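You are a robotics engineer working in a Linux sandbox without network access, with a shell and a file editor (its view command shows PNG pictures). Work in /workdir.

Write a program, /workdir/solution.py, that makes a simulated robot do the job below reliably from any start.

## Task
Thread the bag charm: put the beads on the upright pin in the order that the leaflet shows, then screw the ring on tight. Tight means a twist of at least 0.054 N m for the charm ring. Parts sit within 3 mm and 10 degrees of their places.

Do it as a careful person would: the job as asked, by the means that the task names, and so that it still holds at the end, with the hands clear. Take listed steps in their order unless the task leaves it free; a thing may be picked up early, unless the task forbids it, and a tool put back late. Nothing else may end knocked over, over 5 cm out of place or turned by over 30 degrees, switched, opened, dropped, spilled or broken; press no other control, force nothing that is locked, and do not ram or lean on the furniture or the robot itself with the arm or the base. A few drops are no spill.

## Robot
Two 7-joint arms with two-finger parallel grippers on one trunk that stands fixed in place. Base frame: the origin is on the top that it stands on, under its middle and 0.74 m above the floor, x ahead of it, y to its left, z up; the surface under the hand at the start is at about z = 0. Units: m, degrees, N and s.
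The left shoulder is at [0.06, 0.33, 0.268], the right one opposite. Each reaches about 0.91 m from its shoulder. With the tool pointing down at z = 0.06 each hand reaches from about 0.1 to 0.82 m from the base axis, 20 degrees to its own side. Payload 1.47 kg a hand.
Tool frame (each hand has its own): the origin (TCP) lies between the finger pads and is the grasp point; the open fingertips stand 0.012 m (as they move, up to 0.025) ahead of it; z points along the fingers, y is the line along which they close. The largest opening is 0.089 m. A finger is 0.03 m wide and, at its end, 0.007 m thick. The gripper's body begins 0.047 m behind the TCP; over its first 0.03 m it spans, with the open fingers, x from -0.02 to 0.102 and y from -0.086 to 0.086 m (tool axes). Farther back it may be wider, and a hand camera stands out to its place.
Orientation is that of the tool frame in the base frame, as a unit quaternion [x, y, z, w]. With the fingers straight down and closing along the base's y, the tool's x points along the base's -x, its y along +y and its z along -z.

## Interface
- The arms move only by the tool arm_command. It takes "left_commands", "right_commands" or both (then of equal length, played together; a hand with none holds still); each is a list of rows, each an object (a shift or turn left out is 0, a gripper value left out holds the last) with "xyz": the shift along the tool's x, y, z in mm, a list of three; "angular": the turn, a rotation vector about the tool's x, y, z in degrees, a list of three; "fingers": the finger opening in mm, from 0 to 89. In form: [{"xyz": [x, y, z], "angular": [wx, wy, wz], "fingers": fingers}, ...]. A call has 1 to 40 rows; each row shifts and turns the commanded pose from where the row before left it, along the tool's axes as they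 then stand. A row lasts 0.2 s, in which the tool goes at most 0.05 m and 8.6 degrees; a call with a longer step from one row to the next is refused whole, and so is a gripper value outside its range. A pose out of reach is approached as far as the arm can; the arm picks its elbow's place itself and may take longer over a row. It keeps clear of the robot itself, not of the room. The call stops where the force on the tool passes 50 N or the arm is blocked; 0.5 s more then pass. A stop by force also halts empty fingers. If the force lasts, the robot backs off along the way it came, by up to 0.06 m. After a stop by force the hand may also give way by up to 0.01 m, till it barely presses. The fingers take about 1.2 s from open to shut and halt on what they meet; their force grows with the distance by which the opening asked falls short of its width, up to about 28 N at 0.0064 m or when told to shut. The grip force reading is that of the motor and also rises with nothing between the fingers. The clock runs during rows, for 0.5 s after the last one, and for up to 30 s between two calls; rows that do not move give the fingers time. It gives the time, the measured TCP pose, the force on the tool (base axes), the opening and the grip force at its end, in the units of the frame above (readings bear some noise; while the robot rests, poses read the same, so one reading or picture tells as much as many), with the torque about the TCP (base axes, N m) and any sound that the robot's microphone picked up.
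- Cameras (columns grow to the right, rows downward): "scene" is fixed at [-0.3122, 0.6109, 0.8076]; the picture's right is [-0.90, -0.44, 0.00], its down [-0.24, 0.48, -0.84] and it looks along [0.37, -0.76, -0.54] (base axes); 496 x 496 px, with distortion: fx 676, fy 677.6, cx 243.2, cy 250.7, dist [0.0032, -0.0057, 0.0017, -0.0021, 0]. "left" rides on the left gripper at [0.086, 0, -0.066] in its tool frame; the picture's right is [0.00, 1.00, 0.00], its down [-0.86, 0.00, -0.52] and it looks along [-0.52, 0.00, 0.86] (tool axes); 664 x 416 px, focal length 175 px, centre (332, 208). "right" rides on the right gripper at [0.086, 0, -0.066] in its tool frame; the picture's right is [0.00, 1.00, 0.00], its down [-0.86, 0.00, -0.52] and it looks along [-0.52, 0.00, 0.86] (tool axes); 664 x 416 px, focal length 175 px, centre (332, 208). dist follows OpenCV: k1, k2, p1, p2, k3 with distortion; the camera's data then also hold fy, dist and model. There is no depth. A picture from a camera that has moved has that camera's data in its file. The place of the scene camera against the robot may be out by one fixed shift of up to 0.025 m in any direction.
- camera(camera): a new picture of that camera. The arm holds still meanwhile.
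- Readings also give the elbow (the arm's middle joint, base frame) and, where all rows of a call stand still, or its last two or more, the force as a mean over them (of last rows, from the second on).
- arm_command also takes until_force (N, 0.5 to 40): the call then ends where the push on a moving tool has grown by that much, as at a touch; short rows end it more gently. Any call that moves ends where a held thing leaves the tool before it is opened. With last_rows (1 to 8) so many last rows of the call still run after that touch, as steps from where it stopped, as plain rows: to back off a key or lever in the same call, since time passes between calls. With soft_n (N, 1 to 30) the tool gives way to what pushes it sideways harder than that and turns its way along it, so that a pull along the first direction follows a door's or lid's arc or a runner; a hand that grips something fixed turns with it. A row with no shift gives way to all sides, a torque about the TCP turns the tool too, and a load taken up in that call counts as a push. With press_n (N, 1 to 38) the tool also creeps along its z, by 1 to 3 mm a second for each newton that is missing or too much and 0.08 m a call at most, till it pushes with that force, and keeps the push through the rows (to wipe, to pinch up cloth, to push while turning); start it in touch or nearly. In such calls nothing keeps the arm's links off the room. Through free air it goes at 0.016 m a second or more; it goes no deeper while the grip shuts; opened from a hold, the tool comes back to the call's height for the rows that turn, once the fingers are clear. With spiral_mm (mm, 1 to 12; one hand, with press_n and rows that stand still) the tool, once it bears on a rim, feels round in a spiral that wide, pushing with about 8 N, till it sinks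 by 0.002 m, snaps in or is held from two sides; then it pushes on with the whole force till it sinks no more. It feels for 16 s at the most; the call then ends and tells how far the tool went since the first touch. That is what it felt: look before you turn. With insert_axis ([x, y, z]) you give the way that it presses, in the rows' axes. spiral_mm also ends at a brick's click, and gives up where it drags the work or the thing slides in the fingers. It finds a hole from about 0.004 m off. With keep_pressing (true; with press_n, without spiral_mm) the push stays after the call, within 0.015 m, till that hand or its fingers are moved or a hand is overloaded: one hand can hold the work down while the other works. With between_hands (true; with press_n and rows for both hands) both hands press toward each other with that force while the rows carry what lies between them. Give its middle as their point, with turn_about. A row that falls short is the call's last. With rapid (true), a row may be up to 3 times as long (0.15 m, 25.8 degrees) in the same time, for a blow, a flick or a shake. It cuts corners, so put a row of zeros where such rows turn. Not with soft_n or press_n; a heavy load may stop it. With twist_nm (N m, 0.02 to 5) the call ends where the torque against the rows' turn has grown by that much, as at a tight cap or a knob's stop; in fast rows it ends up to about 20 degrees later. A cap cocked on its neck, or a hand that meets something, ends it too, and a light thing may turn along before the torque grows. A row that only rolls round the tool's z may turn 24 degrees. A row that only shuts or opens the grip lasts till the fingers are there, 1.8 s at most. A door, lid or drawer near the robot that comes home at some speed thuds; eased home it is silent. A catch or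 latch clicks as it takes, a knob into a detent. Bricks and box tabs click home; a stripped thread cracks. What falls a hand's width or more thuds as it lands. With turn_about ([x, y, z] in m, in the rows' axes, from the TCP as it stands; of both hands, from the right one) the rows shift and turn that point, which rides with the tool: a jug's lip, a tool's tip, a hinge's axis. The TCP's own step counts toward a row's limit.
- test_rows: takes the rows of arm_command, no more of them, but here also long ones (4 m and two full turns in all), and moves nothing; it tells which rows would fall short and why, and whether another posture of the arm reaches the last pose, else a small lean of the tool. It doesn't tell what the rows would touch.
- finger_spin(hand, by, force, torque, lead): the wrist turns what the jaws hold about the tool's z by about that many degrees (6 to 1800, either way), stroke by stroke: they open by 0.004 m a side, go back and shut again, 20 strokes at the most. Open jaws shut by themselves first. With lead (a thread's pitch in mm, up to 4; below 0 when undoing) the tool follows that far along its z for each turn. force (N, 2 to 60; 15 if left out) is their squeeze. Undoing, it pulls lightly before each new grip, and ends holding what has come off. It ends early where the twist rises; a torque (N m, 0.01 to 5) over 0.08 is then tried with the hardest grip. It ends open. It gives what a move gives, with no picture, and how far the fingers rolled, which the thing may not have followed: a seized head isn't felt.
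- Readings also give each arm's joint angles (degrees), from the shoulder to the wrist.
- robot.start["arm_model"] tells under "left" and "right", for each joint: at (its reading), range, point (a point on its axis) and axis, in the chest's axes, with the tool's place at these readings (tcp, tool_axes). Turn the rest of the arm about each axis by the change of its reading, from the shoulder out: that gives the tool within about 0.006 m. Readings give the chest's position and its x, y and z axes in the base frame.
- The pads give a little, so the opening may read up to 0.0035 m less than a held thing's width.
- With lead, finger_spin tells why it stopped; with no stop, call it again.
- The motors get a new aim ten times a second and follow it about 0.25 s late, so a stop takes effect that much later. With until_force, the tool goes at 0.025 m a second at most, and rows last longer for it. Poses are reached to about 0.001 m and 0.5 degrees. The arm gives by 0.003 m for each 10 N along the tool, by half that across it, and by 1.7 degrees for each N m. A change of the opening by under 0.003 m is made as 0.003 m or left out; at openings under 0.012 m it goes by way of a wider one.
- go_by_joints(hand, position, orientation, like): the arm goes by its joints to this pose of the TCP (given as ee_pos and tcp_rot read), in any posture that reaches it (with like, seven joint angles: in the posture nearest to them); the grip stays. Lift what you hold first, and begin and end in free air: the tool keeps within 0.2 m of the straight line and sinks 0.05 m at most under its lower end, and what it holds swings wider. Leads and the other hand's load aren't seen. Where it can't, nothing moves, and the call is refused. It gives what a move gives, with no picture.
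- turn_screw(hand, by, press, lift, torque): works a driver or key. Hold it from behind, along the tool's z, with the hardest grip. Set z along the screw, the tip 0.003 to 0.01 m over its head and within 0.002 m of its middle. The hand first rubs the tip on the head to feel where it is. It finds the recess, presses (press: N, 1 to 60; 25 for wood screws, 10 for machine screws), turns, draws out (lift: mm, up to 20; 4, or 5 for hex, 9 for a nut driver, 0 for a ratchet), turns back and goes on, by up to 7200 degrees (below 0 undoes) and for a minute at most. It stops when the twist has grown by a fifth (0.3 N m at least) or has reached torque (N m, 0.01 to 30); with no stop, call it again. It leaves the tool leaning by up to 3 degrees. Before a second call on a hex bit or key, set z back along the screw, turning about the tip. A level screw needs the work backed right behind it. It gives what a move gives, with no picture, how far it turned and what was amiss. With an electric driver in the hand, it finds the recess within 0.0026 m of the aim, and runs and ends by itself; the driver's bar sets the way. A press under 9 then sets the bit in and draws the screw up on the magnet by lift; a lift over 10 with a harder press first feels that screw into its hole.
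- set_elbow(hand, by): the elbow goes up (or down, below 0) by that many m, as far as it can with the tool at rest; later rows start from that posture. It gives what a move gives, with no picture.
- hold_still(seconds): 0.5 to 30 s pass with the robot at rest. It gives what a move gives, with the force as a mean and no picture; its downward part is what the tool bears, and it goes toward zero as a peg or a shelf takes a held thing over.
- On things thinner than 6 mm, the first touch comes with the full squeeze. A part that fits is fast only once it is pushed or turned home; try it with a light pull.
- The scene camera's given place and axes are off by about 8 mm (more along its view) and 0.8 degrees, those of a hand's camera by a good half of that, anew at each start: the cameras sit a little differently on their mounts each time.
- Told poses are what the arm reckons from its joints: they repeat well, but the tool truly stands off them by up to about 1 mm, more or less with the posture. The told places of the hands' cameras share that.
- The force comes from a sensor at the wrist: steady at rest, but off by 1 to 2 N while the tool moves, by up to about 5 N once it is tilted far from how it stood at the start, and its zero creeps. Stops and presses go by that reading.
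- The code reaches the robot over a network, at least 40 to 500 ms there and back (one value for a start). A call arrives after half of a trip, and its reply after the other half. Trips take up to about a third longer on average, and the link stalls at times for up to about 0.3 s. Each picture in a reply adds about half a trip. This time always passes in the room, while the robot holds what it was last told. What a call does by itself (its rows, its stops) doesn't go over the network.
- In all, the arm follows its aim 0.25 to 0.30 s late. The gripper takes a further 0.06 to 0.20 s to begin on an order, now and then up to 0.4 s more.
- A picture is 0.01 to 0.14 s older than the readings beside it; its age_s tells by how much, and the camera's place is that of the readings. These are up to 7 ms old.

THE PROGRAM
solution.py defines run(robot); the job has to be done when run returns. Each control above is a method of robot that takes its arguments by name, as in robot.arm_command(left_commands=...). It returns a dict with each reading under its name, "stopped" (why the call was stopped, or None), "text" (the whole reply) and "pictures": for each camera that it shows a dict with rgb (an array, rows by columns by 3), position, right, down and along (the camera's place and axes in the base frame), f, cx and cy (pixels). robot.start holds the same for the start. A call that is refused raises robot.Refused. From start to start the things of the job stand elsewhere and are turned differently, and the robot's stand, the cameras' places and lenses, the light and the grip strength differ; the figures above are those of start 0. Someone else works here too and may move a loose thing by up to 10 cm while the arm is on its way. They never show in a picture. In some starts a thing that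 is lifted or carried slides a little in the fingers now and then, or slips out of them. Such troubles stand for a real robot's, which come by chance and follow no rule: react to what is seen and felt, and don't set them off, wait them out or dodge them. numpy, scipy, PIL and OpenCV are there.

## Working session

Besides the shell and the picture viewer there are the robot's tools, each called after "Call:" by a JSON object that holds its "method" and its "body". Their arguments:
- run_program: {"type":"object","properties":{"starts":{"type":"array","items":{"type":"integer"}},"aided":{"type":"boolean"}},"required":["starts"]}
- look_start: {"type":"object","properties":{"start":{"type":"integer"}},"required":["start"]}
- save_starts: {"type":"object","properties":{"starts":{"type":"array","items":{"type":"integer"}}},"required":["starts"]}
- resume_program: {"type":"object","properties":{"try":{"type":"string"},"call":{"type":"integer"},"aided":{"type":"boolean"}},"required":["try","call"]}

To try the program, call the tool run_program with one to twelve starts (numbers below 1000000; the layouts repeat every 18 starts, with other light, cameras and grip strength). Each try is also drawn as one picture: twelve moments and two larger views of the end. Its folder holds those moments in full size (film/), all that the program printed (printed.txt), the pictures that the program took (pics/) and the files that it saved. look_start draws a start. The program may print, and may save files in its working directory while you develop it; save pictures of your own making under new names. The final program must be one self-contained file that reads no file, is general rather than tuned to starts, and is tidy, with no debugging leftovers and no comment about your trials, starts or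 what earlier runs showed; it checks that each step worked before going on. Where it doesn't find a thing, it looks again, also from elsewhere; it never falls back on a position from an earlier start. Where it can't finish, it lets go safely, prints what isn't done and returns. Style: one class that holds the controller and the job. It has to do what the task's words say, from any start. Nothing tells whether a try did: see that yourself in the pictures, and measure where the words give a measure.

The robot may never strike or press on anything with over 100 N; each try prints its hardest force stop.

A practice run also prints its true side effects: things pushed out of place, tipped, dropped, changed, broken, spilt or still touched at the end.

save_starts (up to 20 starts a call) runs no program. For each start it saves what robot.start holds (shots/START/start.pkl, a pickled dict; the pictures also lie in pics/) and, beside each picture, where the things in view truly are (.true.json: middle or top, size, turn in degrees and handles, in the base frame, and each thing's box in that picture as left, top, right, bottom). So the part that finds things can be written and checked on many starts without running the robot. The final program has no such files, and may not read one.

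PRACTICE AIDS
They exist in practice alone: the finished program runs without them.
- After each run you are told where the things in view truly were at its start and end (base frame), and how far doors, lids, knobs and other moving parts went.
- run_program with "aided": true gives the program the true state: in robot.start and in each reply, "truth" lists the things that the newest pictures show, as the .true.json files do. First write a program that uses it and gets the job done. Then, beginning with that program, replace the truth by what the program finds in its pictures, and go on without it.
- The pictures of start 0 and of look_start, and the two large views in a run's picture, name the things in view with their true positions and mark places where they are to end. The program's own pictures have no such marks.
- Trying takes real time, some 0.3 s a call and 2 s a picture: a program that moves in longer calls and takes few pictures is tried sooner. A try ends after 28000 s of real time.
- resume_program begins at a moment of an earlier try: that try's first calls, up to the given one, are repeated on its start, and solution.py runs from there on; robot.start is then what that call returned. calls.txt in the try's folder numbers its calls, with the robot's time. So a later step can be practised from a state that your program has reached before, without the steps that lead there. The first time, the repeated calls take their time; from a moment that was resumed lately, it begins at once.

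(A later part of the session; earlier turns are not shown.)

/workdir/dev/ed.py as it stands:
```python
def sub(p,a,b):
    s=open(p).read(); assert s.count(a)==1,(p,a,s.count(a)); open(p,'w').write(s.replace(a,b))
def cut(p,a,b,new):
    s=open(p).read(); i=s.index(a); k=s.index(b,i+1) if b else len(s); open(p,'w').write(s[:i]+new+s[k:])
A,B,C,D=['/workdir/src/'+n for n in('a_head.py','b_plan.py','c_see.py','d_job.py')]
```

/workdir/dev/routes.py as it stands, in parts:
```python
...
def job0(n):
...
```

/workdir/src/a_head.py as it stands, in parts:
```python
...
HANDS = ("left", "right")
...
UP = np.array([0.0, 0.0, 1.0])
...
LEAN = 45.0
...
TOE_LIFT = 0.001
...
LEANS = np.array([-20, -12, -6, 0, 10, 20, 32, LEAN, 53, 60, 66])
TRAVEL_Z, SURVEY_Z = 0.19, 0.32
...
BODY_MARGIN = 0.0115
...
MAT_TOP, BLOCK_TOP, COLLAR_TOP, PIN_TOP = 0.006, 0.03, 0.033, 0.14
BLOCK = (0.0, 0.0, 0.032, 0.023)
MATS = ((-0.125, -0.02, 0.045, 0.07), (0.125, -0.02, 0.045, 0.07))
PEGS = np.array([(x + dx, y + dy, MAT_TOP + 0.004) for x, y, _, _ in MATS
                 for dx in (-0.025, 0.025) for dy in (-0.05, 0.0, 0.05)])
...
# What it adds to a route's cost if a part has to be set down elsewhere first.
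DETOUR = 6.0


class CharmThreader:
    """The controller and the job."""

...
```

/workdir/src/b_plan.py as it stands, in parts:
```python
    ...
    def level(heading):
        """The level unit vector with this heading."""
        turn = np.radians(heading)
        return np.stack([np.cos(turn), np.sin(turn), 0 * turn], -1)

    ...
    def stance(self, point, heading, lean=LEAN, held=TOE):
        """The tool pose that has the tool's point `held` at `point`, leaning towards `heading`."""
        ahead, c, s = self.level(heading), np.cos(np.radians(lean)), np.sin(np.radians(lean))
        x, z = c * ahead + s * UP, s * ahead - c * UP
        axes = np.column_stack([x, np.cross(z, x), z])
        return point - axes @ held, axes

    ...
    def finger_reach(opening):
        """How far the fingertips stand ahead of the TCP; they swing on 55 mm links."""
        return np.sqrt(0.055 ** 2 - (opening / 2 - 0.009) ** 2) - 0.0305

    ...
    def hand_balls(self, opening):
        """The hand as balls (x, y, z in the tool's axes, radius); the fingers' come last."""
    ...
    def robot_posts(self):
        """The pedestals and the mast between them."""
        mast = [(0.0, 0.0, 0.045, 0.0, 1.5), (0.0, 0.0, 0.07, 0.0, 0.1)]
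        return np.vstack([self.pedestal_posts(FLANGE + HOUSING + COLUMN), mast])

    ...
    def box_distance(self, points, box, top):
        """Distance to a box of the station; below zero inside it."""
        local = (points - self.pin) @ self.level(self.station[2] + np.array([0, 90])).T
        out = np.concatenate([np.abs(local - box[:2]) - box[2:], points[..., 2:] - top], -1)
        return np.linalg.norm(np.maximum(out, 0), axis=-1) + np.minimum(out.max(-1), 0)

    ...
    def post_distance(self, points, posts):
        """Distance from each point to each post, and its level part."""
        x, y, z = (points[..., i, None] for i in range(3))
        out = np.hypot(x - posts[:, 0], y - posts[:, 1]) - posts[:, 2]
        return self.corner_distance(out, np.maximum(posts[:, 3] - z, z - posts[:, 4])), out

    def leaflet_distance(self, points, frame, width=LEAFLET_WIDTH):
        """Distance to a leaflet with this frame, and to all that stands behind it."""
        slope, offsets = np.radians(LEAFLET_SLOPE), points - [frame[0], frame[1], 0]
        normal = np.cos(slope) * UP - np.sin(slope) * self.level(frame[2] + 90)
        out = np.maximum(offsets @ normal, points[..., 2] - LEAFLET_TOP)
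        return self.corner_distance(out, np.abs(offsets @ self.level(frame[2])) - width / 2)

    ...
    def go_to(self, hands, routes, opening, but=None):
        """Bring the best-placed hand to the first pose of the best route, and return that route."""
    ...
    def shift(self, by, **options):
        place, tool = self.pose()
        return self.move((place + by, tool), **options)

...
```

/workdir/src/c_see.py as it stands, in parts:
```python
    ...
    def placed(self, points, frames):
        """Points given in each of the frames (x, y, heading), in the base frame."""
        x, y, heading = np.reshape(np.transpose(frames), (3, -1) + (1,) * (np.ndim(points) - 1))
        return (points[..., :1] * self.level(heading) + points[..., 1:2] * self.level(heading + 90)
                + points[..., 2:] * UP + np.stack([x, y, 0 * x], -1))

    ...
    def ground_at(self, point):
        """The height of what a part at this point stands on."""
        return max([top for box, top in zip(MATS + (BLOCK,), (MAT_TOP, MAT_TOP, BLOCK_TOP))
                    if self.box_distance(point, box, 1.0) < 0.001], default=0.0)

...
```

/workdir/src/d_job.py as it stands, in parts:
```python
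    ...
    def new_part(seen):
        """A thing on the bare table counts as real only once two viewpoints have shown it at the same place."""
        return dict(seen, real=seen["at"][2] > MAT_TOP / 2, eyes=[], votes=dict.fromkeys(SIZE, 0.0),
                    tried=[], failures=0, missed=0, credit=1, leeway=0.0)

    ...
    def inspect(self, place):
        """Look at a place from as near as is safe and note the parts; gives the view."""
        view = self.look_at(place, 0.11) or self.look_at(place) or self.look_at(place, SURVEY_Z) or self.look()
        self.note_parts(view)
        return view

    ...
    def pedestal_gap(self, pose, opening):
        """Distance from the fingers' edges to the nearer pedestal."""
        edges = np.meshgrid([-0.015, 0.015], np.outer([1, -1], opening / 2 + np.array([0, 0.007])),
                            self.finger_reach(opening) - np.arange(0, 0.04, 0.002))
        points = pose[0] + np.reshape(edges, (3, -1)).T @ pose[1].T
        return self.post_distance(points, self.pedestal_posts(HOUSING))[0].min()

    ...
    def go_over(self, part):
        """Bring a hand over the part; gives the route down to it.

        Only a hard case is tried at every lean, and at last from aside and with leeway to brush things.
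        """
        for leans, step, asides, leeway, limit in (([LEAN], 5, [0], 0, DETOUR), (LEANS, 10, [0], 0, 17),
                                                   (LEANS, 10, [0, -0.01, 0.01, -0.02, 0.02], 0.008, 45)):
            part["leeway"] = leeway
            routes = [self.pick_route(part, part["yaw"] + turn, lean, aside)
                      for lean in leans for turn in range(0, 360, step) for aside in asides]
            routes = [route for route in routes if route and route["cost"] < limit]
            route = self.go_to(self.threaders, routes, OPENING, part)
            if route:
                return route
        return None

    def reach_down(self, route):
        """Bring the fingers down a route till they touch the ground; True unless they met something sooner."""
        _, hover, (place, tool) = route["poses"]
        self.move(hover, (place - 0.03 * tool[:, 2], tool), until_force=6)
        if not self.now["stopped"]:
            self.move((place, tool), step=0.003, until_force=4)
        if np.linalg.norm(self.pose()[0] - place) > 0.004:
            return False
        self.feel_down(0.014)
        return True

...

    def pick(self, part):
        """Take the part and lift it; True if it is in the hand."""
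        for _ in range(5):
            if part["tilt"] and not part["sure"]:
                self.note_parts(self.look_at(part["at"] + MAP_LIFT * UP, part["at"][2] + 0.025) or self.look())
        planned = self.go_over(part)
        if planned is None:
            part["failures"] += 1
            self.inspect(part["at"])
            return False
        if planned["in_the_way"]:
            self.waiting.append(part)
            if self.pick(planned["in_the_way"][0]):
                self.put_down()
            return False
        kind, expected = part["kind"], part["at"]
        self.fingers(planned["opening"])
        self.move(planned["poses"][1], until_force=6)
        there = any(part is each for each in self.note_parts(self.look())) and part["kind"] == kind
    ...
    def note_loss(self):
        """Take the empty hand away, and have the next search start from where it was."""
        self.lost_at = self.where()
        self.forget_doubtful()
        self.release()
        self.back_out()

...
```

```bash
cd /workdir; export OMP_NUM_THREADS=1 OPENBLAS_NUM_THREADS=1; cat > /tmp/e.py <<'E'
exec(open('dev/ed.py').read())
sub(A,"""DETOUR = 6.0
""","""DETOUR = 6.0

# A part that cannot be taken where it lies is pushed this far.
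PUSH = 0.06
""")
sub(D,"tried=[], failures=0, missed=0, credit=1, leeway=0.0)","tried=[], failures=0, stuck=0, missed=0, credit=1, leeway=0.0)")
sub(D,"""        for leans, step, asides, leeway, limit in (([LEAN], 5, [0], 0, DETOUR), (LEANS, 10, [0], 0, 17),
                                                   (LEANS, 10, [0, -0.01, 0.01, -0.02, 0.02], 0.008, 45)):
""","""        utmost = min(17 + 7 * part["stuck"], 45)
        for leans, step, asides, leeway, limit in (([LEAN], 5, [0], 0, DETOUR), (LEANS, 10, [0], 0, 17),
                                                   (LEANS, 10, [0, -0.01, 0.01, -0.02, 0.02], 0.008, utmost)):
""")
sub(D,"""            part["failures"] += 1
            self.inspect(part["at"])
            return False
""","""            part.update(failures=part["failures"] + 1, stuck=part["stuck"] + 1)
            self.inspect(part["at"])
            self.push_free(part)
            return False
""")
sub(D,"""    def pick(self, part):
""",'''    def sliding_distance(self, points, part):
        """Distance to what is in the way of things that slide on the part's ground."""
        pegs = [(x, y, 0.002, -1, z) for x, y, z in self.placed(PEGS, self.station)[0]]
        posts, _ = self.post_distance(points, np.vstack([pegs, self.robot_posts(), self.posts(part)]))
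        boxes = [(BLOCK, BLOCK_TOP)] + [(mat, MAT_TOP) for mat in MATS]
        steps = [self.box_distance(points, box, top) for box, top in boxes if top > part["at"][2] + 0.003]
        return np.min([posts.min(-1), self.leaflet_distance(points, self.leaflet), *steps], 0)

    def push_route(self, part, heading, lean, side, length):
        """The way to push a part towards a heading with the side of the shut fingers, or None.

        The hand leans across that heading, so that the fingers lie flat enough to reach under a pedestal's housing.
        """
        ahead, across, (_, tool) = *self.level(heading + np.array([0, 90])), self.stance(part["at"], heading + 90, lean)
        tool = tool @ Rotation.from_euler("z", 90 * side, degrees=True).as_matrix()
        tip = part["at"] + (TOE_LIFT + 0.007 * abs(tool[2, 1])) * UP + 0.001 * np.sign(lean) * across
        places = tip - tool[:, 2] * self.finger_reach(0.0) + np.outer(np.linspace(-0.028, length - 0.023, 7), ahead)
        path = part["at"] + 0.004 * UP + np.outer(np.linspace(0.01, length, 9), ahead)
        balls, room = self.hand_balls(0.0), self.sliding_distance(path, part)
        gap = (self.sliding_distance(places[:, None] + balls[:, :3] @ tool.T, part) - balls[:, 3]).min()
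        if min(gap + 0.002, room.min() - 0.006, *(self.pedestal_gap((at, tool), 0.0) - BODY_MARGIN for at in places)) < 0:
            return None
        hover = places[0] - 0.06 * tool[:, 2]
        return {"poses": [(place, tool) for place in (hover + (TRAVEL_Z - 0.05) * UP, hover, places[0], places[-1])],
                "end": part["at"] + length * ahead, "cost": 3 * np.logaddexp(0, -gap / 0.0016) + 0.1 / room[-1]}

    def push_free(self, part):
        """Push a part out of a corner, to where it has more room."""
        routes = [self.push_route(part, heading, lean, side, length) for heading in range(0, 360, 10)
                  for lean in (-52, -42, -30, 0, 30, 42, 52) for side in (1, -1) for length in (PUSH, 0.6 * PUSH)]
        part["leeway"] = 0.002
        route = self.go_to(HANDS, list(filter(None, routes)), 0.0, part)
        if route is None:
            return
        if self.reach_down(route):
            push = route["poses"][3][0] - route["poses"][2][0]
            self.shift(TOE_LIFT * UP)
            self.shift(push, step=0.002, until_force=5)
            part.update(at=route["end"], range=1.0, sure=False, tried=[])
        self.note_loss()
        self.inspect(part["at"])

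    def pick(self, part):
''')
sub(D,"""_, hover, (place, tool) = route["poses"]
""","""hover, (place, tool) = route["poses"][1:3]
""")
E
python /tmp/e.py; cat > dev/flange2.py <<'E'
exec(open('/workdir/dev/routes.py').read().split("if __name__")[0])
def at(az):
    j=job0(8); j.parts=[p for p in j.parts if p['kind'] in('black','yellow','ring','red')]; j.stack_top=0.08
    p=np.array([0.06,-0.33,0])+0.0708*j.level(az); p[2]=j.ground_at(p)
    part=j.new_part(dict(kind='teal',at=p,tilt=60,yaw=az*7%360,range=0.2,sure=True)); j.parts.append(part); t=time.time()
    R=[]
    for heading in range(0,360,10):
        for lean in (-52,-42,-30,0,30,42,52):
            for side in (1,-1):
                for length in (PUSH,0.6*PUSH):
                    r=j.push_route(part,heading,lean,side,length)
                    if r: R.append(dict(r,d=(heading,lean,side,length)))
    part['leeway']=0.002; t1=time.time()-t
    r=j.go_to(HANDS,R,0.0,part)
    return '%d %s n%d %s %.0f/%.0fs'%(az,p,len(R),r and (j.hand,r['d'],round(float(r['cost']),1),r['end']),t1,time.time()-t)
for s in Pool(2).imap(at,[int(a) for a in sys.argv[1:]] or range(-180,180,15)): print(s,flush=True)
E
cd dev; time python flange2.py
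```

```text
-180 [-0.011 -0.33   0.   ] n0 None 1/1s
-165 [-0.008 -0.348  0.   ] n0 None 1/1s
-150 [-0.001 -0.365  0.   ] n0 None 1/1smultiprocessing.pool.RemoteTraceback: 
"""
Traceback (most recent call last):
  File "/workdir/dev/flange2.py", line 14, in at
    r=j.go_to(HANDS,R,0.0,part)
  File "core", line 385, in go_to
  File "core", line 491, in fingers
  File "core", line 452, in command
  File "core", line 452, in <genexpr>
AttributeError: 'Kin' object has no attribute 'arm_command'
"""

The above exception was the direct cause of the following exception:

Traceback (most recent call last):
  File "/workdir/dev/flange2.py", line 16, in <module>
    for s in Pool(2).imap(at,[int(a) for a in sys.argv[1:]] or range(-180,180,15)): print(s,flush=True)
             ~~~~~~~~~~~~^^^^^^^^^^^^^^^^^^^^^^^^^^^^^^^^^^^^^^^^^^^^^^^^^^^^^^^^^
AttributeError: 'Kin' object has no attribute 'arm_command'

real	0m3.399s
user	0m6.350s
sys	0m0.087s
```

```bash
cd /workdir; ls; ls dev src; wc -l src/*.py; cat src/a_head.py
```

```text
dev
pics
runs
shots
solution.py
src
start0
summ.py
dev:
base.py
blocked.py
build.sh
cropeval.py
crops.py
drops.py
e1.py
e10.py
e11.py
e12.py
e13.py
e14.py
e2.py
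e3.py
e4.py
e5.py
e6.py
e7.py
e8.py
e9.py
ed.py
evalparts.py
fake.py
fallen.py
fitbody.py
flange.py
flange2.py
goldwhite.py
gw2.py
held.py
heldeval.py
heldset.py
hooks_aided.py
inhand.py
leafall.py
leafdbg.py
lib.py
looks.py
mast.py
mont.py
moved.py
passed.py
picks.sh
refused.py
resume.py
routes.py
spy.py
strips.py
t.sh
t1.py
table.py
tr.sh
viz.py
why.py
why2.py
zone.py

src:
a_head.py
b_plan.py
c_see.py
d_job.py
z_run.py
  116 src/a_head.py
  385 src/b_plan.py
  451 src/c_see.py
  641 src/d_job.py
    8 src/z_run.py
 1601 total
"""Thread the bag charm: beads onto the pin in the leaflet's order, then screw the ring on.

Parts are taken with the hand leaning by 45 degrees, between the lowest corners of the
fingertips (the "toe"). The hand's camera then looks straight down on what is held, and
the hand can follow a bead all the way down the pin. Lengths are in m, angles in degrees.
"""
import contextlib
import itertools

import cv2
import numpy as np
from scipy import ndimage, optimize
from scipy.spatial import cKDTree
from scipy.spatial.transform import Rotation

HANDS = ("left", "right")
OTHER = {"left": "right", "right": "left"}
UP = np.array([0.0, 0.0, 1.0])

# The hand.
LEAN = 45.0
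TOE = np.array([-0.015, 0.0, 0.0245])
TOE_LIFT = 0.001
NARROW, OPENING, WIDEST = 0.021, 0.026, 0.088
LEANS = np.array([-20, -12, -6, 0, 10, 20, 32, LEAN, 53, 60, 66])
TRAVEL_Z, SURVEY_Z = 0.19, 0.32

# The arm as balls (link, x, y, z from the shoulder, radius) in its folded posture.
FOLDED = np.array([0, 0, 0, 180, 0, 0, 0.0])
ARM_BALLS = np.array([
    (1, -0.01, 0.09, 0.0, 0.052), (1, -0.01, 0.07, 0.06, 0.052), (1, -0.01, 0.03, 0.12, 0.052),
    (2, 0.0, 0.0, 0.18, 0.05), (2, 0.02, 0.0, 0.24, 0.05), (2, 0.052, 0.0, 0.293, 0.058),
    (3, 0.052, -0.06, 0.293, 0.05), (3, 0.09, -0.055, 0.24, 0.05), (3, 0.12, -0.02, 0.17, 0.05),
    (4, 0.13, 0.0, 0.1, 0.045), (4, 0.13, 0.045, 0.03, 0.045), (4, 0.13, 0.05, -0.05, 0.045),
    (5, 0.13, -0.005, -0.05, 0.048), (5, 0.206, 0.0, -0.04, 0.046), (5, 0.206, 0.0, -0.1, 0.042)])
PEDESTAL_BALLS = 5

# An arm's pedestal as upright cylinders (ahead of the shoulder, radius, bottom, top).
FLANGE = [(0.0, 0.063, -1, 0.012)]
HOUSING = [(0.017, 0.06, 0.038, 0.1), (-0.023, 0.0635, 0.038, 0.1)]
COLUMN = [(0.0, 0.05, 0.1, 0.2), (0.0, 0.053, 0.2, 0.33)]

# The robot refuses to move nearer than this to its own body, the flanges apart.
BODY_MARGIN = 0.0115

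# The parts: width and height.
SIZE = {"gold": (0.014, 0.008), "ring": (0.014, 0.033), "pink": (0.013, 0.013),
        "yellow": (0.013, 0.013), "teal": (0.016, 0.014), "white": (0.016, 0.014),
        "purple": (0.016, 0.014), "red": (0.016, 0.014), "black": (0.016, 0.014)}
HOLE = 0.0045
HUES = {"red": 357, "gold": 41, "yellow": 52, "teal": 186, "purple": 266, "pink": 335}
SQUARE = ("pink", "yellow")
ROUND = ("teal", "white", "purple", "red", "black")
LOOP_Z, LOOP_OPENING, LOOP_GRIP = 0.156, 0.034, np.array([0.0, 0.0, 0.0185])
LOOP_WIDTH, LOOP_WIRE = 0.0213, 0.0036
FIRST_TURN = 35.0
SNUG, TIGHT = 0.04, 0.1

# The station, about the pin: x along the mats, y towards the leaflet.
MAT_TOP, BLOCK_TOP, COLLAR_TOP, PIN_TOP = 0.006, 0.03, 0.033, 0.14
BLOCK = (0.0, 0.0, 0.032, 0.023)
MATS = ((-0.125, -0.02, 0.045, 0.07), (0.125, -0.02, 0.045, 0.07))
PEGS = np.array([(x + dx, y + dy, MAT_TOP + 0.004) for x, y, _, _ in MATS
                 for dx in (-0.025, 0.025) for dy in (-0.05, 0.0, 0.05)])
BENCH = (-0.05, 0.1, 0.45, 0.35)
OTHER_LEAFLETS, BACK_LIMIT = np.array([(-0.96, 0.19, 0.0), (0.89, 0.19, 0.0)]), 0.44

# The leaflet's face, from the middle of its lower edge: its size and the lines between its panels.
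LEAFLET_TOP, LEAFLET_WIDTH, LEAFLET_SLOPE = 0.265, 0.43, 60.0
COLUMNS = np.linspace(-0.202, 0.202, 5)
ROWS = np.linspace(0.2725, 0.012, 4)
BEAD_PANELS = range(1, 9)

# Parts are sought on a level this far over their feet; fine strips are sampled in these steps.
MAP_LIFT, STRIP_STEP = 0.007, 0.0002
GLARE = 200

# An upright bead's hole is sure to show within the first range, and a tilt can be told within the second.
CLOSE_RANGE, FAIR_RANGE = 0.22, 0.3

# What it adds to a route's cost if a part has to be set down elsewhere first.
DETOUR = 6.0

# A part that cannot be taken where it lies is pushed this far.
PUSH = 0.06


class CharmThreader:
    """The controller and the job."""

    def __init__(self, robot):
        self.robot = robot
        self.now = dict(robot.start)
        self.random = np.random.default_rng(0)
        self.arm, self.mount = {}, {}
        for hand in HANDS:
            self.load_arm(hand)
            self.calibrate(hand)
        self.hand = HANDS[0]
        self.held = None
        self.threaders = HANDS
        self.refused = {hand: [] for hand in HANDS}
        self.station = None
        self.leaflet = None
        self.needed = []
        self.parts = []
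        self.waiting = []
        self.lookouts = []
        self.lost_at = None
        self.unseen = []
        self.stack_top = COLLAR_TOP

    @property
    def pin(self):
        """The pin's tip, in the middle of its play."""
        return np.r_[self.station[:2], PIN_TOP]
```

```bash
cd /workdir; cat src/b_plan.py
```

```text
    # ------------------------------------------------------------------ geometry

    @staticmethod
    def level(heading):
        """The level unit vector with this heading."""
        turn = np.radians(heading)
        return np.stack([np.cos(turn), np.sin(turn), 0 * turn], -1)

    @staticmethod
    def bearing(vector):
        return np.degrees(np.arctan2(vector[..., 1], vector[..., 0]))

    @staticmethod
    def wrap(angle, period=360.0):
        return (angle + period / 2) % period - period / 2

    def stance(self, point, heading, lean=LEAN, held=TOE):
        """The tool pose that has the tool's point `held` at `point`, leaning towards `heading`."""
        ahead, c, s = self.level(heading), np.cos(np.radians(lean)), np.sin(np.radians(lean))
        x, z = c * ahead + s * UP, s * ahead - c * UP
        axes = np.column_stack([x, np.cross(z, x), z])
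        return point - axes @ held, axes

    @staticmethod
    def finger_reach(opening):
        """How far the fingertips stand ahead of the TCP; they swing on 55 mm links."""
        return np.sqrt(0.055 ** 2 - (opening / 2 - 0.009) ** 2) - 0.0305

    # ------------------------------------------------------------------ kinematics

    def load_arm(self, hand):
        """Restate the robot's arm model for the folded posture."""
        model, chest = self.robot.start["arm_model"][hand], np.array(self.now["chest position"])
        axes = np.array(model["axis"])
        arm = self.arm[hand] = {
            "at": np.array(model["at"]), "range": np.array(model["range"]),
            "point": np.array(model["point"]) + chest,
            "axis": axes / np.linalg.norm(axes, axis=1, keepdims=True),
            "tcp": np.array(model["tcp"]) + chest, "tool": np.array(model["tool_axes"]).T}
        folded = self.forward(hand, FOLDED[None])
        arm.update({key: folded[key][0] for key in ("point", "axis", "tcp", "tool")}, at=FOLDED)

    def forward(self, hand, joints):
        """Joint places and axes, link turns and the tool pose, for each row of joint angles."""
        arm, count = self.arm[hand], len(joints)
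        turn, shift = np.tile(np.eye(3), (count, 1, 1)), np.zeros((count, 3))
        points, axes, turns = [], [], []
        for point, axis, angle in zip(arm["point"], arm["axis"], np.radians(joints - arm["at"]).T):
            points.append(turn @ point + shift)
            axes.append(turn @ axis)
            cross, angle = np.cross(np.eye(3), axis), angle[:, None, None]
            turn = turn @ (np.eye(3) + np.sin(angle) * cross + (1 - np.cos(angle)) * (cross @ cross))
            shift = points[-1] - turn @ point
            turns.append(turn)
        return {"point": np.stack(points, 1), "axis": np.stack(axes, 1), "turn": np.stack(turns, 1),
                "tcp": turn @ arm["tcp"] + shift, "tool": turn @ arm["tool"]}

    def inverse(self, hand, joints, places, tools, steps):
        """Move each row of joint angles to its tool pose; also tells which rows got there."""
        low, high = self.arm[hand]["range"].T
        for _ in range(steps):
            state = self.forward(hand, joints)
            twist = Rotation.from_matrix(tools @ state["tool"].transpose(0, 2, 1)).as_rotvec()
            error = np.hstack([places - state["tcp"], 0.25 * twist])
            lever = state["tcp"][:, None] - state["point"]
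            effect = np.concatenate([np.cross(state["axis"], lever), 0.25 * state["axis"]], 2)
            normal = effect.transpose(0, 2, 1) @ effect + 1e-4 * np.eye(6)
            step = np.degrees(effect @ np.linalg.solve(normal, error[..., None]))[..., 0]
            step /= np.maximum(1, np.abs(step).max(1, keepdims=True) / 20)
            joints = np.clip(joints + step, low, high)
        return joints, np.linalg.norm(error, axis=1) < 0.002

    # ------------------------------------------------------------------ clearance

    def hand_balls(self, opening):
        """The hand as balls (x, y, z in the tool's axes, radius); the fingers' come last."""
        half, tip = opening / 2, self.finger_reach(opening)
        balls = [(0, 0, -0.16, 0.042), (0, 0, -0.12, 0.047), (0.065, 0, -0.1, 0.018),
                 (-0.045, 0, -0.1, 0.022), (-0.045, 0, -0.125, 0.022)]
        for side in (1, -1):
            balls += [(0.089, side * 0.008, -0.071, 0.02), (0, side * 0.03, -0.09, 0.035),
                      (0, side * (half / 2 + 0.036), -0.062, 0.021), (0, side * (half + 0.018), tip - 0.064, 0.02)]
        for side in (1, -1):
            balls += [(x, side * (half + radius), tip - back, radius)
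                      for back, radius in ((0.003, 0.0038), (0.01, 0.004), (0.018, 0.0045),
                                           (0.028, 0.006), (0.04, 0.008))
                      for x in np.linspace(radius - 0.016, 0.016 - radius, 4)]
        return np.array(balls)

    def body(self, hand, joints, opening):
        """Centres and radii of the balls of arm and hand, for each row of joint angles."""
        arm, state, balls = self.arm[hand], self.forward(hand, joints), self.hand_balls(opening)
        link = ARM_BALLS[:, 0].astype(int)
        local = ARM_BALLS[:, 1:4] + arm["point"][0] - arm["point"][link]
        links = state["point"][:, link] + np.einsum("nkij,kj->nki", state["turn"][:, link], local)
        tool = state["tcp"][:, None] + balls[:, :3] @ state["tool"].transpose(0, 2, 1)
        return np.concatenate([links, tool], 1), np.r_[ARM_BALLS[:, 4], balls[:, 3]]

    def pedestal_posts(self, shapes):
        """These shapes on both pedestals, as upright cylinders (x, y, radius, bottom, top)."""
        return np.array([(arm["point"][0, 0] + ahead, arm["point"][0, 1], *shape)
                         for ahead, *shape in shapes for arm in self.arm.values()])

    def robot_posts(self):
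        """The pedestals and the mast between them."""
        mast = [(0.0, 0.0, 0.045, 0.0, 1.5), (0.0, 0.0, 0.07, 0.0, 0.1)]
        return np.vstack([self.pedestal_posts(FLANGE + HOUSING + COLUMN), mast])

    def pin_posts(self):
        return np.array([(*self.pin[:2], 0.008, 0.0, self.stack_top), (*self.pin[:2], 0.003, 0.0, PIN_TOP)])

    @staticmethod
    def middle_height(kind, tilt=0):
        """How high over the ground a part has its middle; for the ring, that of its nut."""
        return SIZE[kind][0] / 2 if tilt else 0.005 if kind == "ring" else SIZE[kind][1] / 2

    def part_posts(self, part):
        (x, y, z), (width, height) = part["at"], SIZE[part["kind"]]
        top = z + (width if part["tilt"] else height)
        if part["kind"] != "ring":
            return np.array([(x, y, 0.0095 if part["kind"] in SQUARE else 0.0085, -1, top)])
        loop = part["at"] + 0.0165 * self.level(part["yaw"]) * (part["tilt"] > 0)
        return np.array([(x, y, 0.0085, -1, z + width), (*loop[:2], 0.012, -1, top)])

    def posts(self, but=None):
        """The job's things as upright cylinders. Mats, block and the part `but` only mark known ground."""
        ground = [(x, y, 0.06, -1, -1) for x, y, _ in self.placed(np.array(MATS + (BLOCK,))[:, :3], self.station)[0]]
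        parts = [self.part_posts(part) - [0, 0, 0, 0, part is but] for part in self.parts if part["real"]]
        return np.vstack([self.pin_posts(), ground, *parts])

    def box_distance(self, points, box, top):
        """Distance to a box of the station; below zero inside it."""
        local = (points - self.pin) @ self.level(self.station[2] + np.array([0, 90])).T
        out = np.concatenate([np.abs(local - box[:2]) - box[2:], points[..., 2:] - top], -1)
        return np.linalg.norm(np.maximum(out, 0), axis=-1) + np.minimum(out.max(-1), 0)

    @staticmethod
    def corner_distance(one, other):
        """Distance to a solid, from those to two of its faces that meet at a right angle."""
        return np.where((one > 0) & (other > 0), np.hypot(one, other), np.maximum(one, other))

    def post_distance(self, points, posts):
        """Distance from each point to each post, and its level part."""
        x, y, z = (points[..., i, None] for i in range(3))
        out = np.hypot(x - posts[:, 0], y - posts[:, 1]) - posts[:, 2]
        return self.corner_distance(out, np.maximum(posts[:, 3] - z, z - posts[:, 4])), out

    def leaflet_distance(self, points, frame, width=LEAFLET_WIDTH):
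        """Distance to a leaflet with this frame, and to all that stands behind it."""
        slope, offsets = np.radians(LEAFLET_SLOPE), points - [frame[0], frame[1], 0]
        normal = np.cos(slope) * UP - np.sin(slope) * self.level(frame[2] + 90)
        out = np.maximum(offsets @ normal, points[..., 2] - LEAFLET_TOP)
        return self.corner_distance(out, np.abs(offsets @ self.level(frame[2])) - width / 2)

    def room_distance(self, centres, radii, but):
        """Distance from the centres to the room. Away from the known things it counts as tall."""
        z, (robot, beside) = centres[..., 2], self.post_distance(centres, self.robot_posts())
        robot = robot.min(-1) - BODY_MARGIN * (radii > 0.01)
        if self.leaflet is None:
            return np.minimum(robot, z - LEAFLET_TOP - 0.015)
        things, out = self.post_distance(centres, self.posts(but))
        away = np.minimum(beside.min(-1), out.min(-1))
        floor = np.clip(0.7 * (away - 0.1), np.where(radii > 0.01, 0.0, -1.0), LEAFLET_TOP)
        back = self.level(self.station[2] + 90)
        others = [(x, y, self.station[2]) for x, y, _ in self.placed(OTHER_LEAFLETS, self.station)[0]]
        room = np.minimum.reduce([things.min(-1), z - floor, BACK_LIMIT - (centres - self.pin) @ back,
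                                  self.box_distance(centres, BLOCK, BLOCK_TOP),
                                  self.leaflet_distance(centres, self.leaflet) - 0.002 - radii / 10,
                                  *(self.leaflet_distance(centres, frame, 1.0) for frame in others)])
        return np.minimum(robot, room + (but["leeway"] if but else 0.0) * np.where(radii > 0.01, 0.5, 1.0))

    def gaps(self, hand, joints, opening, but=None, keep_off=None):
        """Each ball's gap to the nearest obstacle, for each row of joint angles; and the balls' radii."""
        centres, radii = self.body(hand, joints, opening)
        distance = self.room_distance(centres, radii, but)
        distance[:, :PEDESTAL_BALLS - 1] = 1.0
        far = len(ARM_BALLS) - 4
        own = np.linalg.norm(centres[:, far:, None] - centres[:, None, :PEDESTAL_BALLS], axis=3)
        distance[:, far:] = np.minimum(distance[:, far:], (own - radii[:PEDESTAL_BALLS]).min(2) - 0.02)
        if keep_off is not None:
            distance = np.minimum(distance, keep_off.query(centres)[0] - 0.05)
        return distance - radii, radii

    # ------------------------------------------------------------------ planning

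    def postures(self, hand, routes):
        """Many ways to follow the routes: the route's number and the joint angles at its poses."""
        arm, seeds = self.arm[hand], max(12, 300 // len(routes))
        number = np.repeat(np.arange(len(routes)), seeds)
        places = np.array([[pose[0] for pose in route["poses"]] for route in routes])[number]
        tools = np.array([[pose[1] for pose in route["poses"]] for route in routes])[number]
        sense = np.sign(arm["axis"][0, 2])
        outward = self.bearing(places[:, 0] - 0.25 * tools[:, 0, :, 2] - arm["point"][0])
        swivel = self.random.uniform(-110, 110, len(number))
        roll = outward - self.bearing(tools[:, 0, :, 0]) + self.random.uniform(-40, 40, len(number))
        joints = np.tile([0, 0, 0, 120, 0, 70, 0.0], (len(number), 1))
        joints[:, [0, 2, 6]] = sense * self.wrap(np.column_stack([outward + swivel, -swivel, roll]))
        joints[:, 1] = self.random.uniform(-50, 50, len(number))
        joints[::seeds] = self.now[hand + "_joint angles"]
        good, path = np.ones(len(number), bool), []
        for i in range(places.shape[1]):
            joints, there = self.inverse(hand, joints, places[:, i], tools[:, i], 8 if i else 25)
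            good &= there
            path.append(joints)
        return number[good], np.stack(path, 1)[good]

    def plans(self, hand, routes, opening, but=None, keep_off=None):
        """The best ways in which this hand can get to a route and follow it, each with its cost."""
        number, path = self.postures(hand, routes)
        if not len(number):
            return []
        start, (low, high) = np.array(self.now[hand + "_joint angles"]), self.arm[hand]["range"].T
        free = np.divide(*self.gaps(hand, path.reshape(-1, 7), opening, but, keep_off))
        free = free.reshape(*path.shape[:2], -1).min(1)
        slack = np.minimum(path - low, high - path)
        slack[..., 3] = np.minimum(slack[..., 3], (path[..., 3] - 25) / 2)
        elbow = self.forward(hand, path[:, 0])["point"][:, 3, 2] - self.arm[hand]["point"][0, 2]
        cost = (np.exp(-5 * free).sum(1) + np.exp(-slack.min(1) / 6).sum(1)
                + 30 * (0.3 - elbow) ** 2 + (path[:, 0, 2] / 200) ** 2
                + 0.002 * np.abs(np.diff(path, axis=1))[..., :6].max(2, initial=0).sum(1)
                + 0.002 * np.abs(path[:, 0] - start).max(1)
                + sum(6 * np.exp(-np.abs(path[:, 0] - joints).max(1) / 25) for joints in self.refused[hand])
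                + np.array([route["cost"] for route in routes])[number])
        found, misses = [], np.zeros(len(routes))
        for i in np.argsort(cost):
            if free[i].min() > 0 and misses[number[i]] < 4 and len(found) < 3:
                way = self.way(hand, path[i, 0], but)
                if way is None:
                    misses[number[i]] += 1
                else:
                    found.append(dict(hand=hand, route=routes[number[i]], cost=cost[i], way=way, path=path[i]))
        return found

    def way(self, hand, goal, but):
        """Joint angles from the present ones to the goal, with a clear straight way between them."""
        start = np.array(self.now[hand + "_joint angles"])
        state = self.forward(hand, np.array([(start + goal) / 2, goal]).repeat(2, axis=0))
        raised, _ = self.inverse(hand, np.array([(start + goal) / 2, goal]).repeat(2, axis=0),
                                 state["tcp"] + np.outer([0.08, 0.18] * 2, UP), state["tool"], 10)
        for way in [[start, goal]] + [[start, via, goal] for via in raised]:
            gaps, _ = self.gaps(hand, self.between(way, 2), self.now[hand + "_grip_width"], but)
            if (gaps >= np.minimum(0.02, np.minimum(gaps[0], gaps[-1]) - 0.004)).all():
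                return way
        return None

    @staticmethod
    def between(way, step):
        """The way's joint angles, at most `step` degrees apart."""
        return np.vstack([way[0]] + [np.linspace(a, b, 2 + int(np.abs(b - a).max() / step))[1:]
                                     for a, b in zip(way, way[1:])])

    def go_to(self, hands, routes, opening, but=None):
        """Bring the best-placed hand to the first pose of the best route, and return that route."""
        balls = self.hand_balls(opening)
        routes = [route for route in sorted(routes, key=lambda route: route["cost"]) if all(
            (self.room_distance(place + balls[:, :3] @ tool.T, balls[:, 3], but) > balls[:, 3]).all()
            for place, tool in route["poses"])]
        for _ in range(4):
            plans, refusals = [], sum(map(len, self.refused.values()))
            for first in range(0, len(routes), 48):
                if all(plan["cost"] > routes[first]["cost"] + 1 for plan in plans):
                    plans += [plan for hand in hands
                              for plan in self.plans(hand, routes[first:first + 48], opening, but)]
            for plan in sorted(plans, key=lambda p: p["cost"] + 0.2 * (p["hand"] != self.hand)):
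                if self.make_way(plan) and self.swing(plan["hand"], plan["way"]):
                    self.hand = plan["hand"]
                    if not self.held and abs(self.reading("grip_width") - opening) > 0.003:
                        self.fingers(opening)
                    return plan["route"]
            if refusals == sum(map(len, self.refused.values())):
                break
        return None

    def make_way(self, plan):
        """Take the idle arm out of the space that the plan sweeps, and from over the pin."""
        idle = OTHER[plan["hand"]]
        centres, radii = self.body(plan["hand"], np.vstack([self.between(plan["way"], 12), plan["path"]]), OPENING)
        over_pin = self.pin * [1, 1, 0] + np.outer(np.arange(0.15, 0.6, 0.03), UP)
        taken = cKDTree(np.vstack([centres[:, radii > 0.015].reshape(-1, 3), over_pin]))
        opening = self.now[idle + "_grip_width"]
        centres, radii = self.body(idle, np.array([self.now[idle + "_joint angles"]]), opening)
        if (taken.query(centres[0])[0] - radii).min() > 0.07:
            return True
        shoulder = self.arm[idle]["point"][0]
        heading = self.bearing(self.pose(idle)[1][:, 0])
        routes = [{"cost": 0.0, "poses": [self.stance(
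            shoulder + out * self.level(np.sign(shoulder[1]) * side) + 0.06 * UP, heading + turn, lean)]}
            for out in (0.3, 0.42) for side in (-40, 0, 40, 80, 110)
            for turn in (-40, 0, 40) for lean in (10, LEAN)]
        return any(self.swing(idle, away["way"])
                   for away in self.plans(idle, routes, opening, keep_off=taken))

    # ------------------------------------------------------------------ motion

    def pose(self, hand=None):
        hand = hand or self.hand
        return np.array(self.now[hand + "_ee_pos"]), Rotation.from_quat(self.now[hand + "_tcp_rot"]).as_matrix()

    def where(self, held=TOE):
        """Where a point of the working hand is."""
        place, tool = self.pose()
        return place + tool @ held

    def heading(self):
        return self.bearing(self.pose()[1][:, 1]) + 90

    def reading(self, name):
        return np.array(self.now[f"{self.hand}_{name}"])

    def take_in(self, reply):
        """Keep a move's readings; True unless something stopped it. A part that slips away interrupts the work."""
        self.now.update(reply)
        if self.held and not self.grips(self.held["width"]):
            raise InterruptedError("the part has slipped out of the fingers")
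        return not reply["stopped"]

    def swing(self, hand, way):
        """Go by the joints, in hops short enough to stay on the way that was checked; True if the arm got there."""
        if np.abs(way[0] - self.now[hand + "_joint angles"]).max() > 2:
            return False
        hops = self.between(way, 70)[1:]
        state = self.forward(hand, hops)
        try:
            there = all(self.take_in(self.robot.go_by_joints(
                hand=hand, position=place.tolist(), orientation=Rotation.from_matrix(tool).as_quat().tolist(),
                like=like.tolist())) for like, place, tool in zip(hops, state["tcp"], state["tool"]))
        except self.robot.Refused:
            there = False
        if not there:
            self.refused[hand].append(way[-1])
        return there

    def command(self, rows, **options):
        """Play rows with the working hand; True unless something stopped them."""
        return all(self.take_in(self.robot.arm_command(**{self.hand + "_commands": rows[first:first + 40]}, **options))
                   for first in range(0, len(rows), 40))

    def move(self, *poses, step=0.02, **options):
        """Go through the poses in straight lines; True if the hand got to the last."""
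        rows, (place, tool) = [], self.pose()
        for goal, goal_tool in poses:
            shift, twist = goal - place, Rotation.from_matrix(tool.T @ goal_tool).as_rotvec()
            count = 1 + int(max(np.linalg.norm(shift) / step, np.degrees(np.linalg.norm(twist)) / 6))
            for i in range(count):
                axes = tool @ Rotation.from_rotvec(twist * i / count).as_matrix()
                rows.append({"xyz": (1000 * shift @ axes / count).tolist(),
                             "angular": (np.degrees(twist) / count).tolist()})
            place, tool = goal, goal_tool
        return self.command(rows, **options) and np.linalg.norm(self.pose()[0] - place) < 0.003

    def shift(self, by, **options):
        place, tool = self.pose()
        return self.move((place + by, tool), **options)

    def feel_down(self, depth, step=0.001):
        """Lower the hand gently; True if it met something."""
        self.shift(-depth * UP, step=step, until_force=3)
        return bool(self.now["stopped"])

    def settle(self, place, tool, side):
        """Come onto a pose from one side, more exactly than one move does; gives the level error."""
        for _ in range(3):
            self.move((place + 0.002 * side, tool), (place, tool), step=0.0015)
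            error = np.linalg.norm((self.pose()[0] - place)[:2])
            if error < 0.0005:
                break
        return error

    def rise(self, height=TRAVEL_Z):
        if self.where()[2] < height - 0.003:
            self.shift((height - self.where()[2]) * UP)

    def fingers(self, opening):
        self.command([{"fingers": 1000 * opening}])
        return float(self.reading("grip_width"))

    def grips(self, width, exactly=False):
        """True if the fingers have halted on a thing of this width; `exactly` tells the kinds of bead apart."""
        under, over = (0.0016, 0.0004) if exactly else (0.003, 0.0012)
        return -under < self.reading("grip_width") - width < over

    def release(self):
        self.held = None
        self.fingers(OPENING)
```

```bash
cd /workdir; cat dev/flange2.py; echo ------; cat dev/flange.py; echo -----; cat dev/spy.py; echo -----; cat dev/resume.py
```

```text
exec(open('/workdir/dev/routes.py').read().split("if __name__")[0])
def at(az):
    j=job0(8); j.parts=[p for p in j.parts if p['kind'] in('black','yellow','ring','red')]; j.stack_top=0.08
    p=np.array([0.06,-0.33,0])+0.0708*j.level(az); p[2]=j.ground_at(p)
    part=j.new_part(dict(kind='teal',at=p,tilt=60,yaw=az*7%360,range=0.2,sure=True)); j.parts.append(part); t=time.time()
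    R=[]
    for heading in range(0,360,10):
        for lean in (-52,-42,-30,0,30,42,52):
            for side in (1,-1):
                for length in (PUSH,0.6*PUSH):
                    r=j.push_route(part,heading,lean,side,length)
                    if r: R.append(dict(r,d=(heading,lean,side,length)))
    part['leeway']=0.002; t1=time.time()-t
    r=j.go_to(HANDS,R,0.0,part)
    return '%d %s n%d %s %.0f/%.0fs'%(az,p,len(R),r and (j.hand,r['d'],round(float(r['cost']),1),r['end']),t1,time.time()-t)
for s in Pool(2).imap(at,[int(a) for a in sys.argv[1:]] or range(-180,180,15)): print(s,flush=True)
------
exec(open('/workdir/dev/routes.py').read().split("if __name__")[0])
def at(az):
    j=job0(8); j.parts=[p for p in j.parts if p['kind'] in('black','yellow','ring','red')]; j.stack_top=0.08
    p=np.array([0.06,-0.33,0])+0.0708*j.level(az)
    if j.box_distance(p,MATS[1],1.0)<0.007: return '%d mat'%az
    part=j.new_part(dict(kind='teal',at=p,tilt=60,yaw=az*7%360,range=0.2,sure=True)); j.parts.append(part); t=time.time()
    r=j.go_over(part)
    return '%d '%az+desc(j,part,r,t)+(' a%.2f'%r['aside'] if r else '')
for s in Pool(2).imap(at,[int(a) for a in sys.argv[1:]] or range(-180,180,15)): print(s,flush=True)
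-----

import pickle, time, traceback
np.set_printoptions(suppress=True, linewidth=200, precision=4)
class Spy:
    def __init__(s, robot): s._r=robot; s.start=robot.start; s.Refused=robot.Refused; s.out=open('trace.txt','w')
    def __getattr__(s, name):
        f=getattr(s._r,name)
        def call(**k):
            try: r=f(**k)
            except s.Refused as e:
                print('  REFUSED',name,e,file=s.out); raise
            if name!='camera' and name!='test_rows':
                h=k.get('hand') or ('left' if 'left_commands' in k else 'right' if 'right_commands' in k else s.h); s.h=h
                ex=[l[:400] for l in r['text'].split('\n') if not l.startswith(('left_','right_','time','chest','left joints','right joints','stops so far','head pan'))]
                rows=k.get(h+'_commands',[])
                print('  %s %s n%d %s t%.0f'%(name[:3],h[0],len(rows),{a:b for a,b in k.items() if a in('until_force','twist_nm')} or rows[0].get('fingers','') if rows else '',r['time']),r[h+'_ee_pos'],'F',r[h+'_contact_force'],'Tz',r[h+'_torque'][2],'w',r[h+'_grip_width'],np.round(r[h+'_joint angles']).astype(int),ex or '',file=s.out,flush=True)
            return r
        return call
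class Logged(CharmThreader):
    log=[]; tag='survey'; T=[]
    def say(s,*a): print(*a,file=s.robot.out,flush=True)
    def look(s):
        import sys
        r=s.robot.camera(camera=s.hand); s.T=r.get('truth',[]); tag=sys._getframe(1).f_code.co_name+' '+s.tag
        s.log.append(dict(tag=tag,hand=s.hand,pic=dict(r['pictures'][s.hand],rgb=cv2.imencode('.jpg',r['pictures'][s.hand]['rgb'],[1,97,cv2.IMWRITE_JPEG_SAMPLING_FACTOR,cv2.IMWRITE_JPEG_SAMPLING_FACTOR_444])[1]),truth=s.T,stack=s.stack_top,station=s.station,leaflet=s.leaflet,now={k:v for k,v in s.now.items() if k not in('pictures','truth','arm_model')}))
        s.say(' LOOK',len(s.log)-2,tag)
        return s.develop(r['pictures'][s.hand],s.hand)
    def show(s,*names):
        for t in s.T:
            if any(t['name'].startswith(n) for n in names) and 'gift' not in t['name']: s.say('   T',t['name'],t['centre'],t.get('yaw'),t.get('tilt'))
    def go_to(s,*a,**k):
        t=time.time(); r=super().go_to(*a,**k); s.say('GO',s.hand,r and {k:round(float(v),3) for k,v in r.items() if np.isscalar(v)},'%.1fs'%(time.time()-t)); return r
    def plans(s,hand,*a,**k):
        r=super().plans(hand,*a,**k); s.say(' plans',hand,[(float(round(p['cost'],2)),np.round(p['way'][-1]).astype(int).tolist(),len(p['way'])) for p in r[:1]]); return r
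    def settle(s,*a): s.taps=getattr(s,'taps',0)+1; return super().settle(*a)
    def name(s): return 'charm ring' if s.tag=='ring' else s.tag+' '
    def sight(s,route):
        f=s.foot.copy(); tip=super().sight(route); s.say('SIGHT',(tip-s.pin)*1000,(s.foot-f)*1000,s.where(s.foot)); s.show(s.name(),'charm pin')
        d=(s.foot-f)[0]*1414
        if abs(d)>2: print('[slid %.1f]'%d,end=' ')
        return tip
    def take_in(s,r):
        try: return super().take_in(r)
        except InterruptedError:
            import sys; f=[x.name for x in traceback.extract_stack() if x.name in('pick','put_down','thread','sight','caught','lower_bead','swing')]
            print('[SLIP %s %s w%.1f]'%(s.held['kind'],'/'.join(dict.fromkeys(f)),s.reading('grip_width')*1e3),end=' '); s.say('SLIP'); raise
    def thread(s):
        s.taps=0; r=super().thread(); print(s.tag,s.hand[0],s.taps,'' if r else 'FAIL w%.1f'%(s.reading('grip_width')*1000),end='; '); return r
    def meet_on_pin(s,k):
        r=super().meet_on_pin(k); s.say('MEET',r); return r
    def choose(s,kind):
        s.say('==',kind); s.tag=kind; n=len(s.log); p=super().choose(kind); s.say(' CHOSE',p['at'],p['tilt'],p['yaw'],{k:round(float(v),1) for k,v in p['votes'].items() if v})
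        if len(s.log)>n: print('[search %s %d]'%(kind,len(s.log)-n),end=' ')
        return p
    def note_parts(s,v):
        r=super().note_parts(v); s.say('  parts',' '.join(p['kind'][:3]+('' if any(p is q for q in r) else '?')+('/%d:%d'%(p['tilt'],p['yaw']) if p['tilt'] else '') for p in s.parts)); s.show(s.name()); return r
    def tt(s,part):
        T=[t for t in s.T if ('bead' in t['name'] or 'charm ring' in t['name']) and np.linalg.norm((t['centre']-part['at'])[:2])<0.02]
        return '%d'%min(T,key=lambda t:np.linalg.norm((t['centre']-part['at'])[:2])).get('tilt',0) if T else '?'
    def pick(s,part,**k):
        n=len(part['tried']); m=len(s.log); a=part['at']; r=super().pick(part,**k); t='t%d/%s'%(part['tilt'],s.tt(part))+(' x%d'%(len(s.log)-m-1) if len(s.log)>m+1 else '')
        if not r: print('[no %s%s m%.0f %s]'%(part['kind'],' TRIED' if len(part['tried'])>n else '',1000*np.linalg.norm(part['at']-a),t),end=' ')
        elif not s.held['ready'] or s.waiting: print('[move %s l%d %s]'%(part['kind'],s.held['lean'],t),end=' ')
        return r
    def stroke(s,r,e):
        y,t=super().stroke(r,e); s.say('STROKE',round(y),round(t,3)); s.strokes=getattr(s,'strokes',0)+1
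        if t>SNUG: print('s%d:%.2f'%(s.strokes,t),end=' ')
        return y,t
    def survey(s):
        o=super().survey(); print(len(s.log)-1,'looks',o==['gold','teal','white','pink','purple','white','red','gold'] or o,len(s.parts),'parts'); return o
Job=Logged
def run(robot):
    j=Job(Spy(robot)); j.log.append(dict(tag='START',start=dict(robot.start))); t=time.time()
    try: j.work(); print('DONE',j.now['time'],'wall %.0f cpu %.0f'%(time.time()-t,time.process_time()))
    except Exception: print(traceback.format_exc()[-220:])
    j.tag='end'; j.held=None; j.look(); j.show('charm ring')
    pickle.dump(j.log,open('log.pkl','wb'))
-----

def run(robot):
    L=pickle.load(open('/workdir/runs/%s/log.pkl'%RUN,'rb')); spy=Spy(robot); spy.start=L[0]['start']
    j=Job(spy); j.log.append(L[0]); t=time.time(); j.now.update({k:v for k,v in robot.start.items() if k!='arm_model'}); j.station=L[-1]['station']; j.leaflet=L[-1]['leaflet']
    order=['gold','teal','white','pink','purple','white','red','gold']; j.stack_top+=sum(SIZE[k][1] for k in order[:DONE]); j.hand=HAND; j.note_loss()
    def survey():
        for mat in j.placed(np.array(MATS)[:, :3] * [1, 1, 0], j.station)[0]: j.note_parts(j.look_at(mat + MAT_TOP * UP))
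        return order[DONE:]
    j.survey=survey
    try: j.work(); print('DONE',j.now['time'],'wall %.0f cpu %.0f'%(time.time()-t,time.process_time()))
    except Exception: print(traceback.format_exc()[-200:])
    j.tag='end'; j.held=None; j.look(); pickle.dump(j.log,open('log.pkl','wb'))
```

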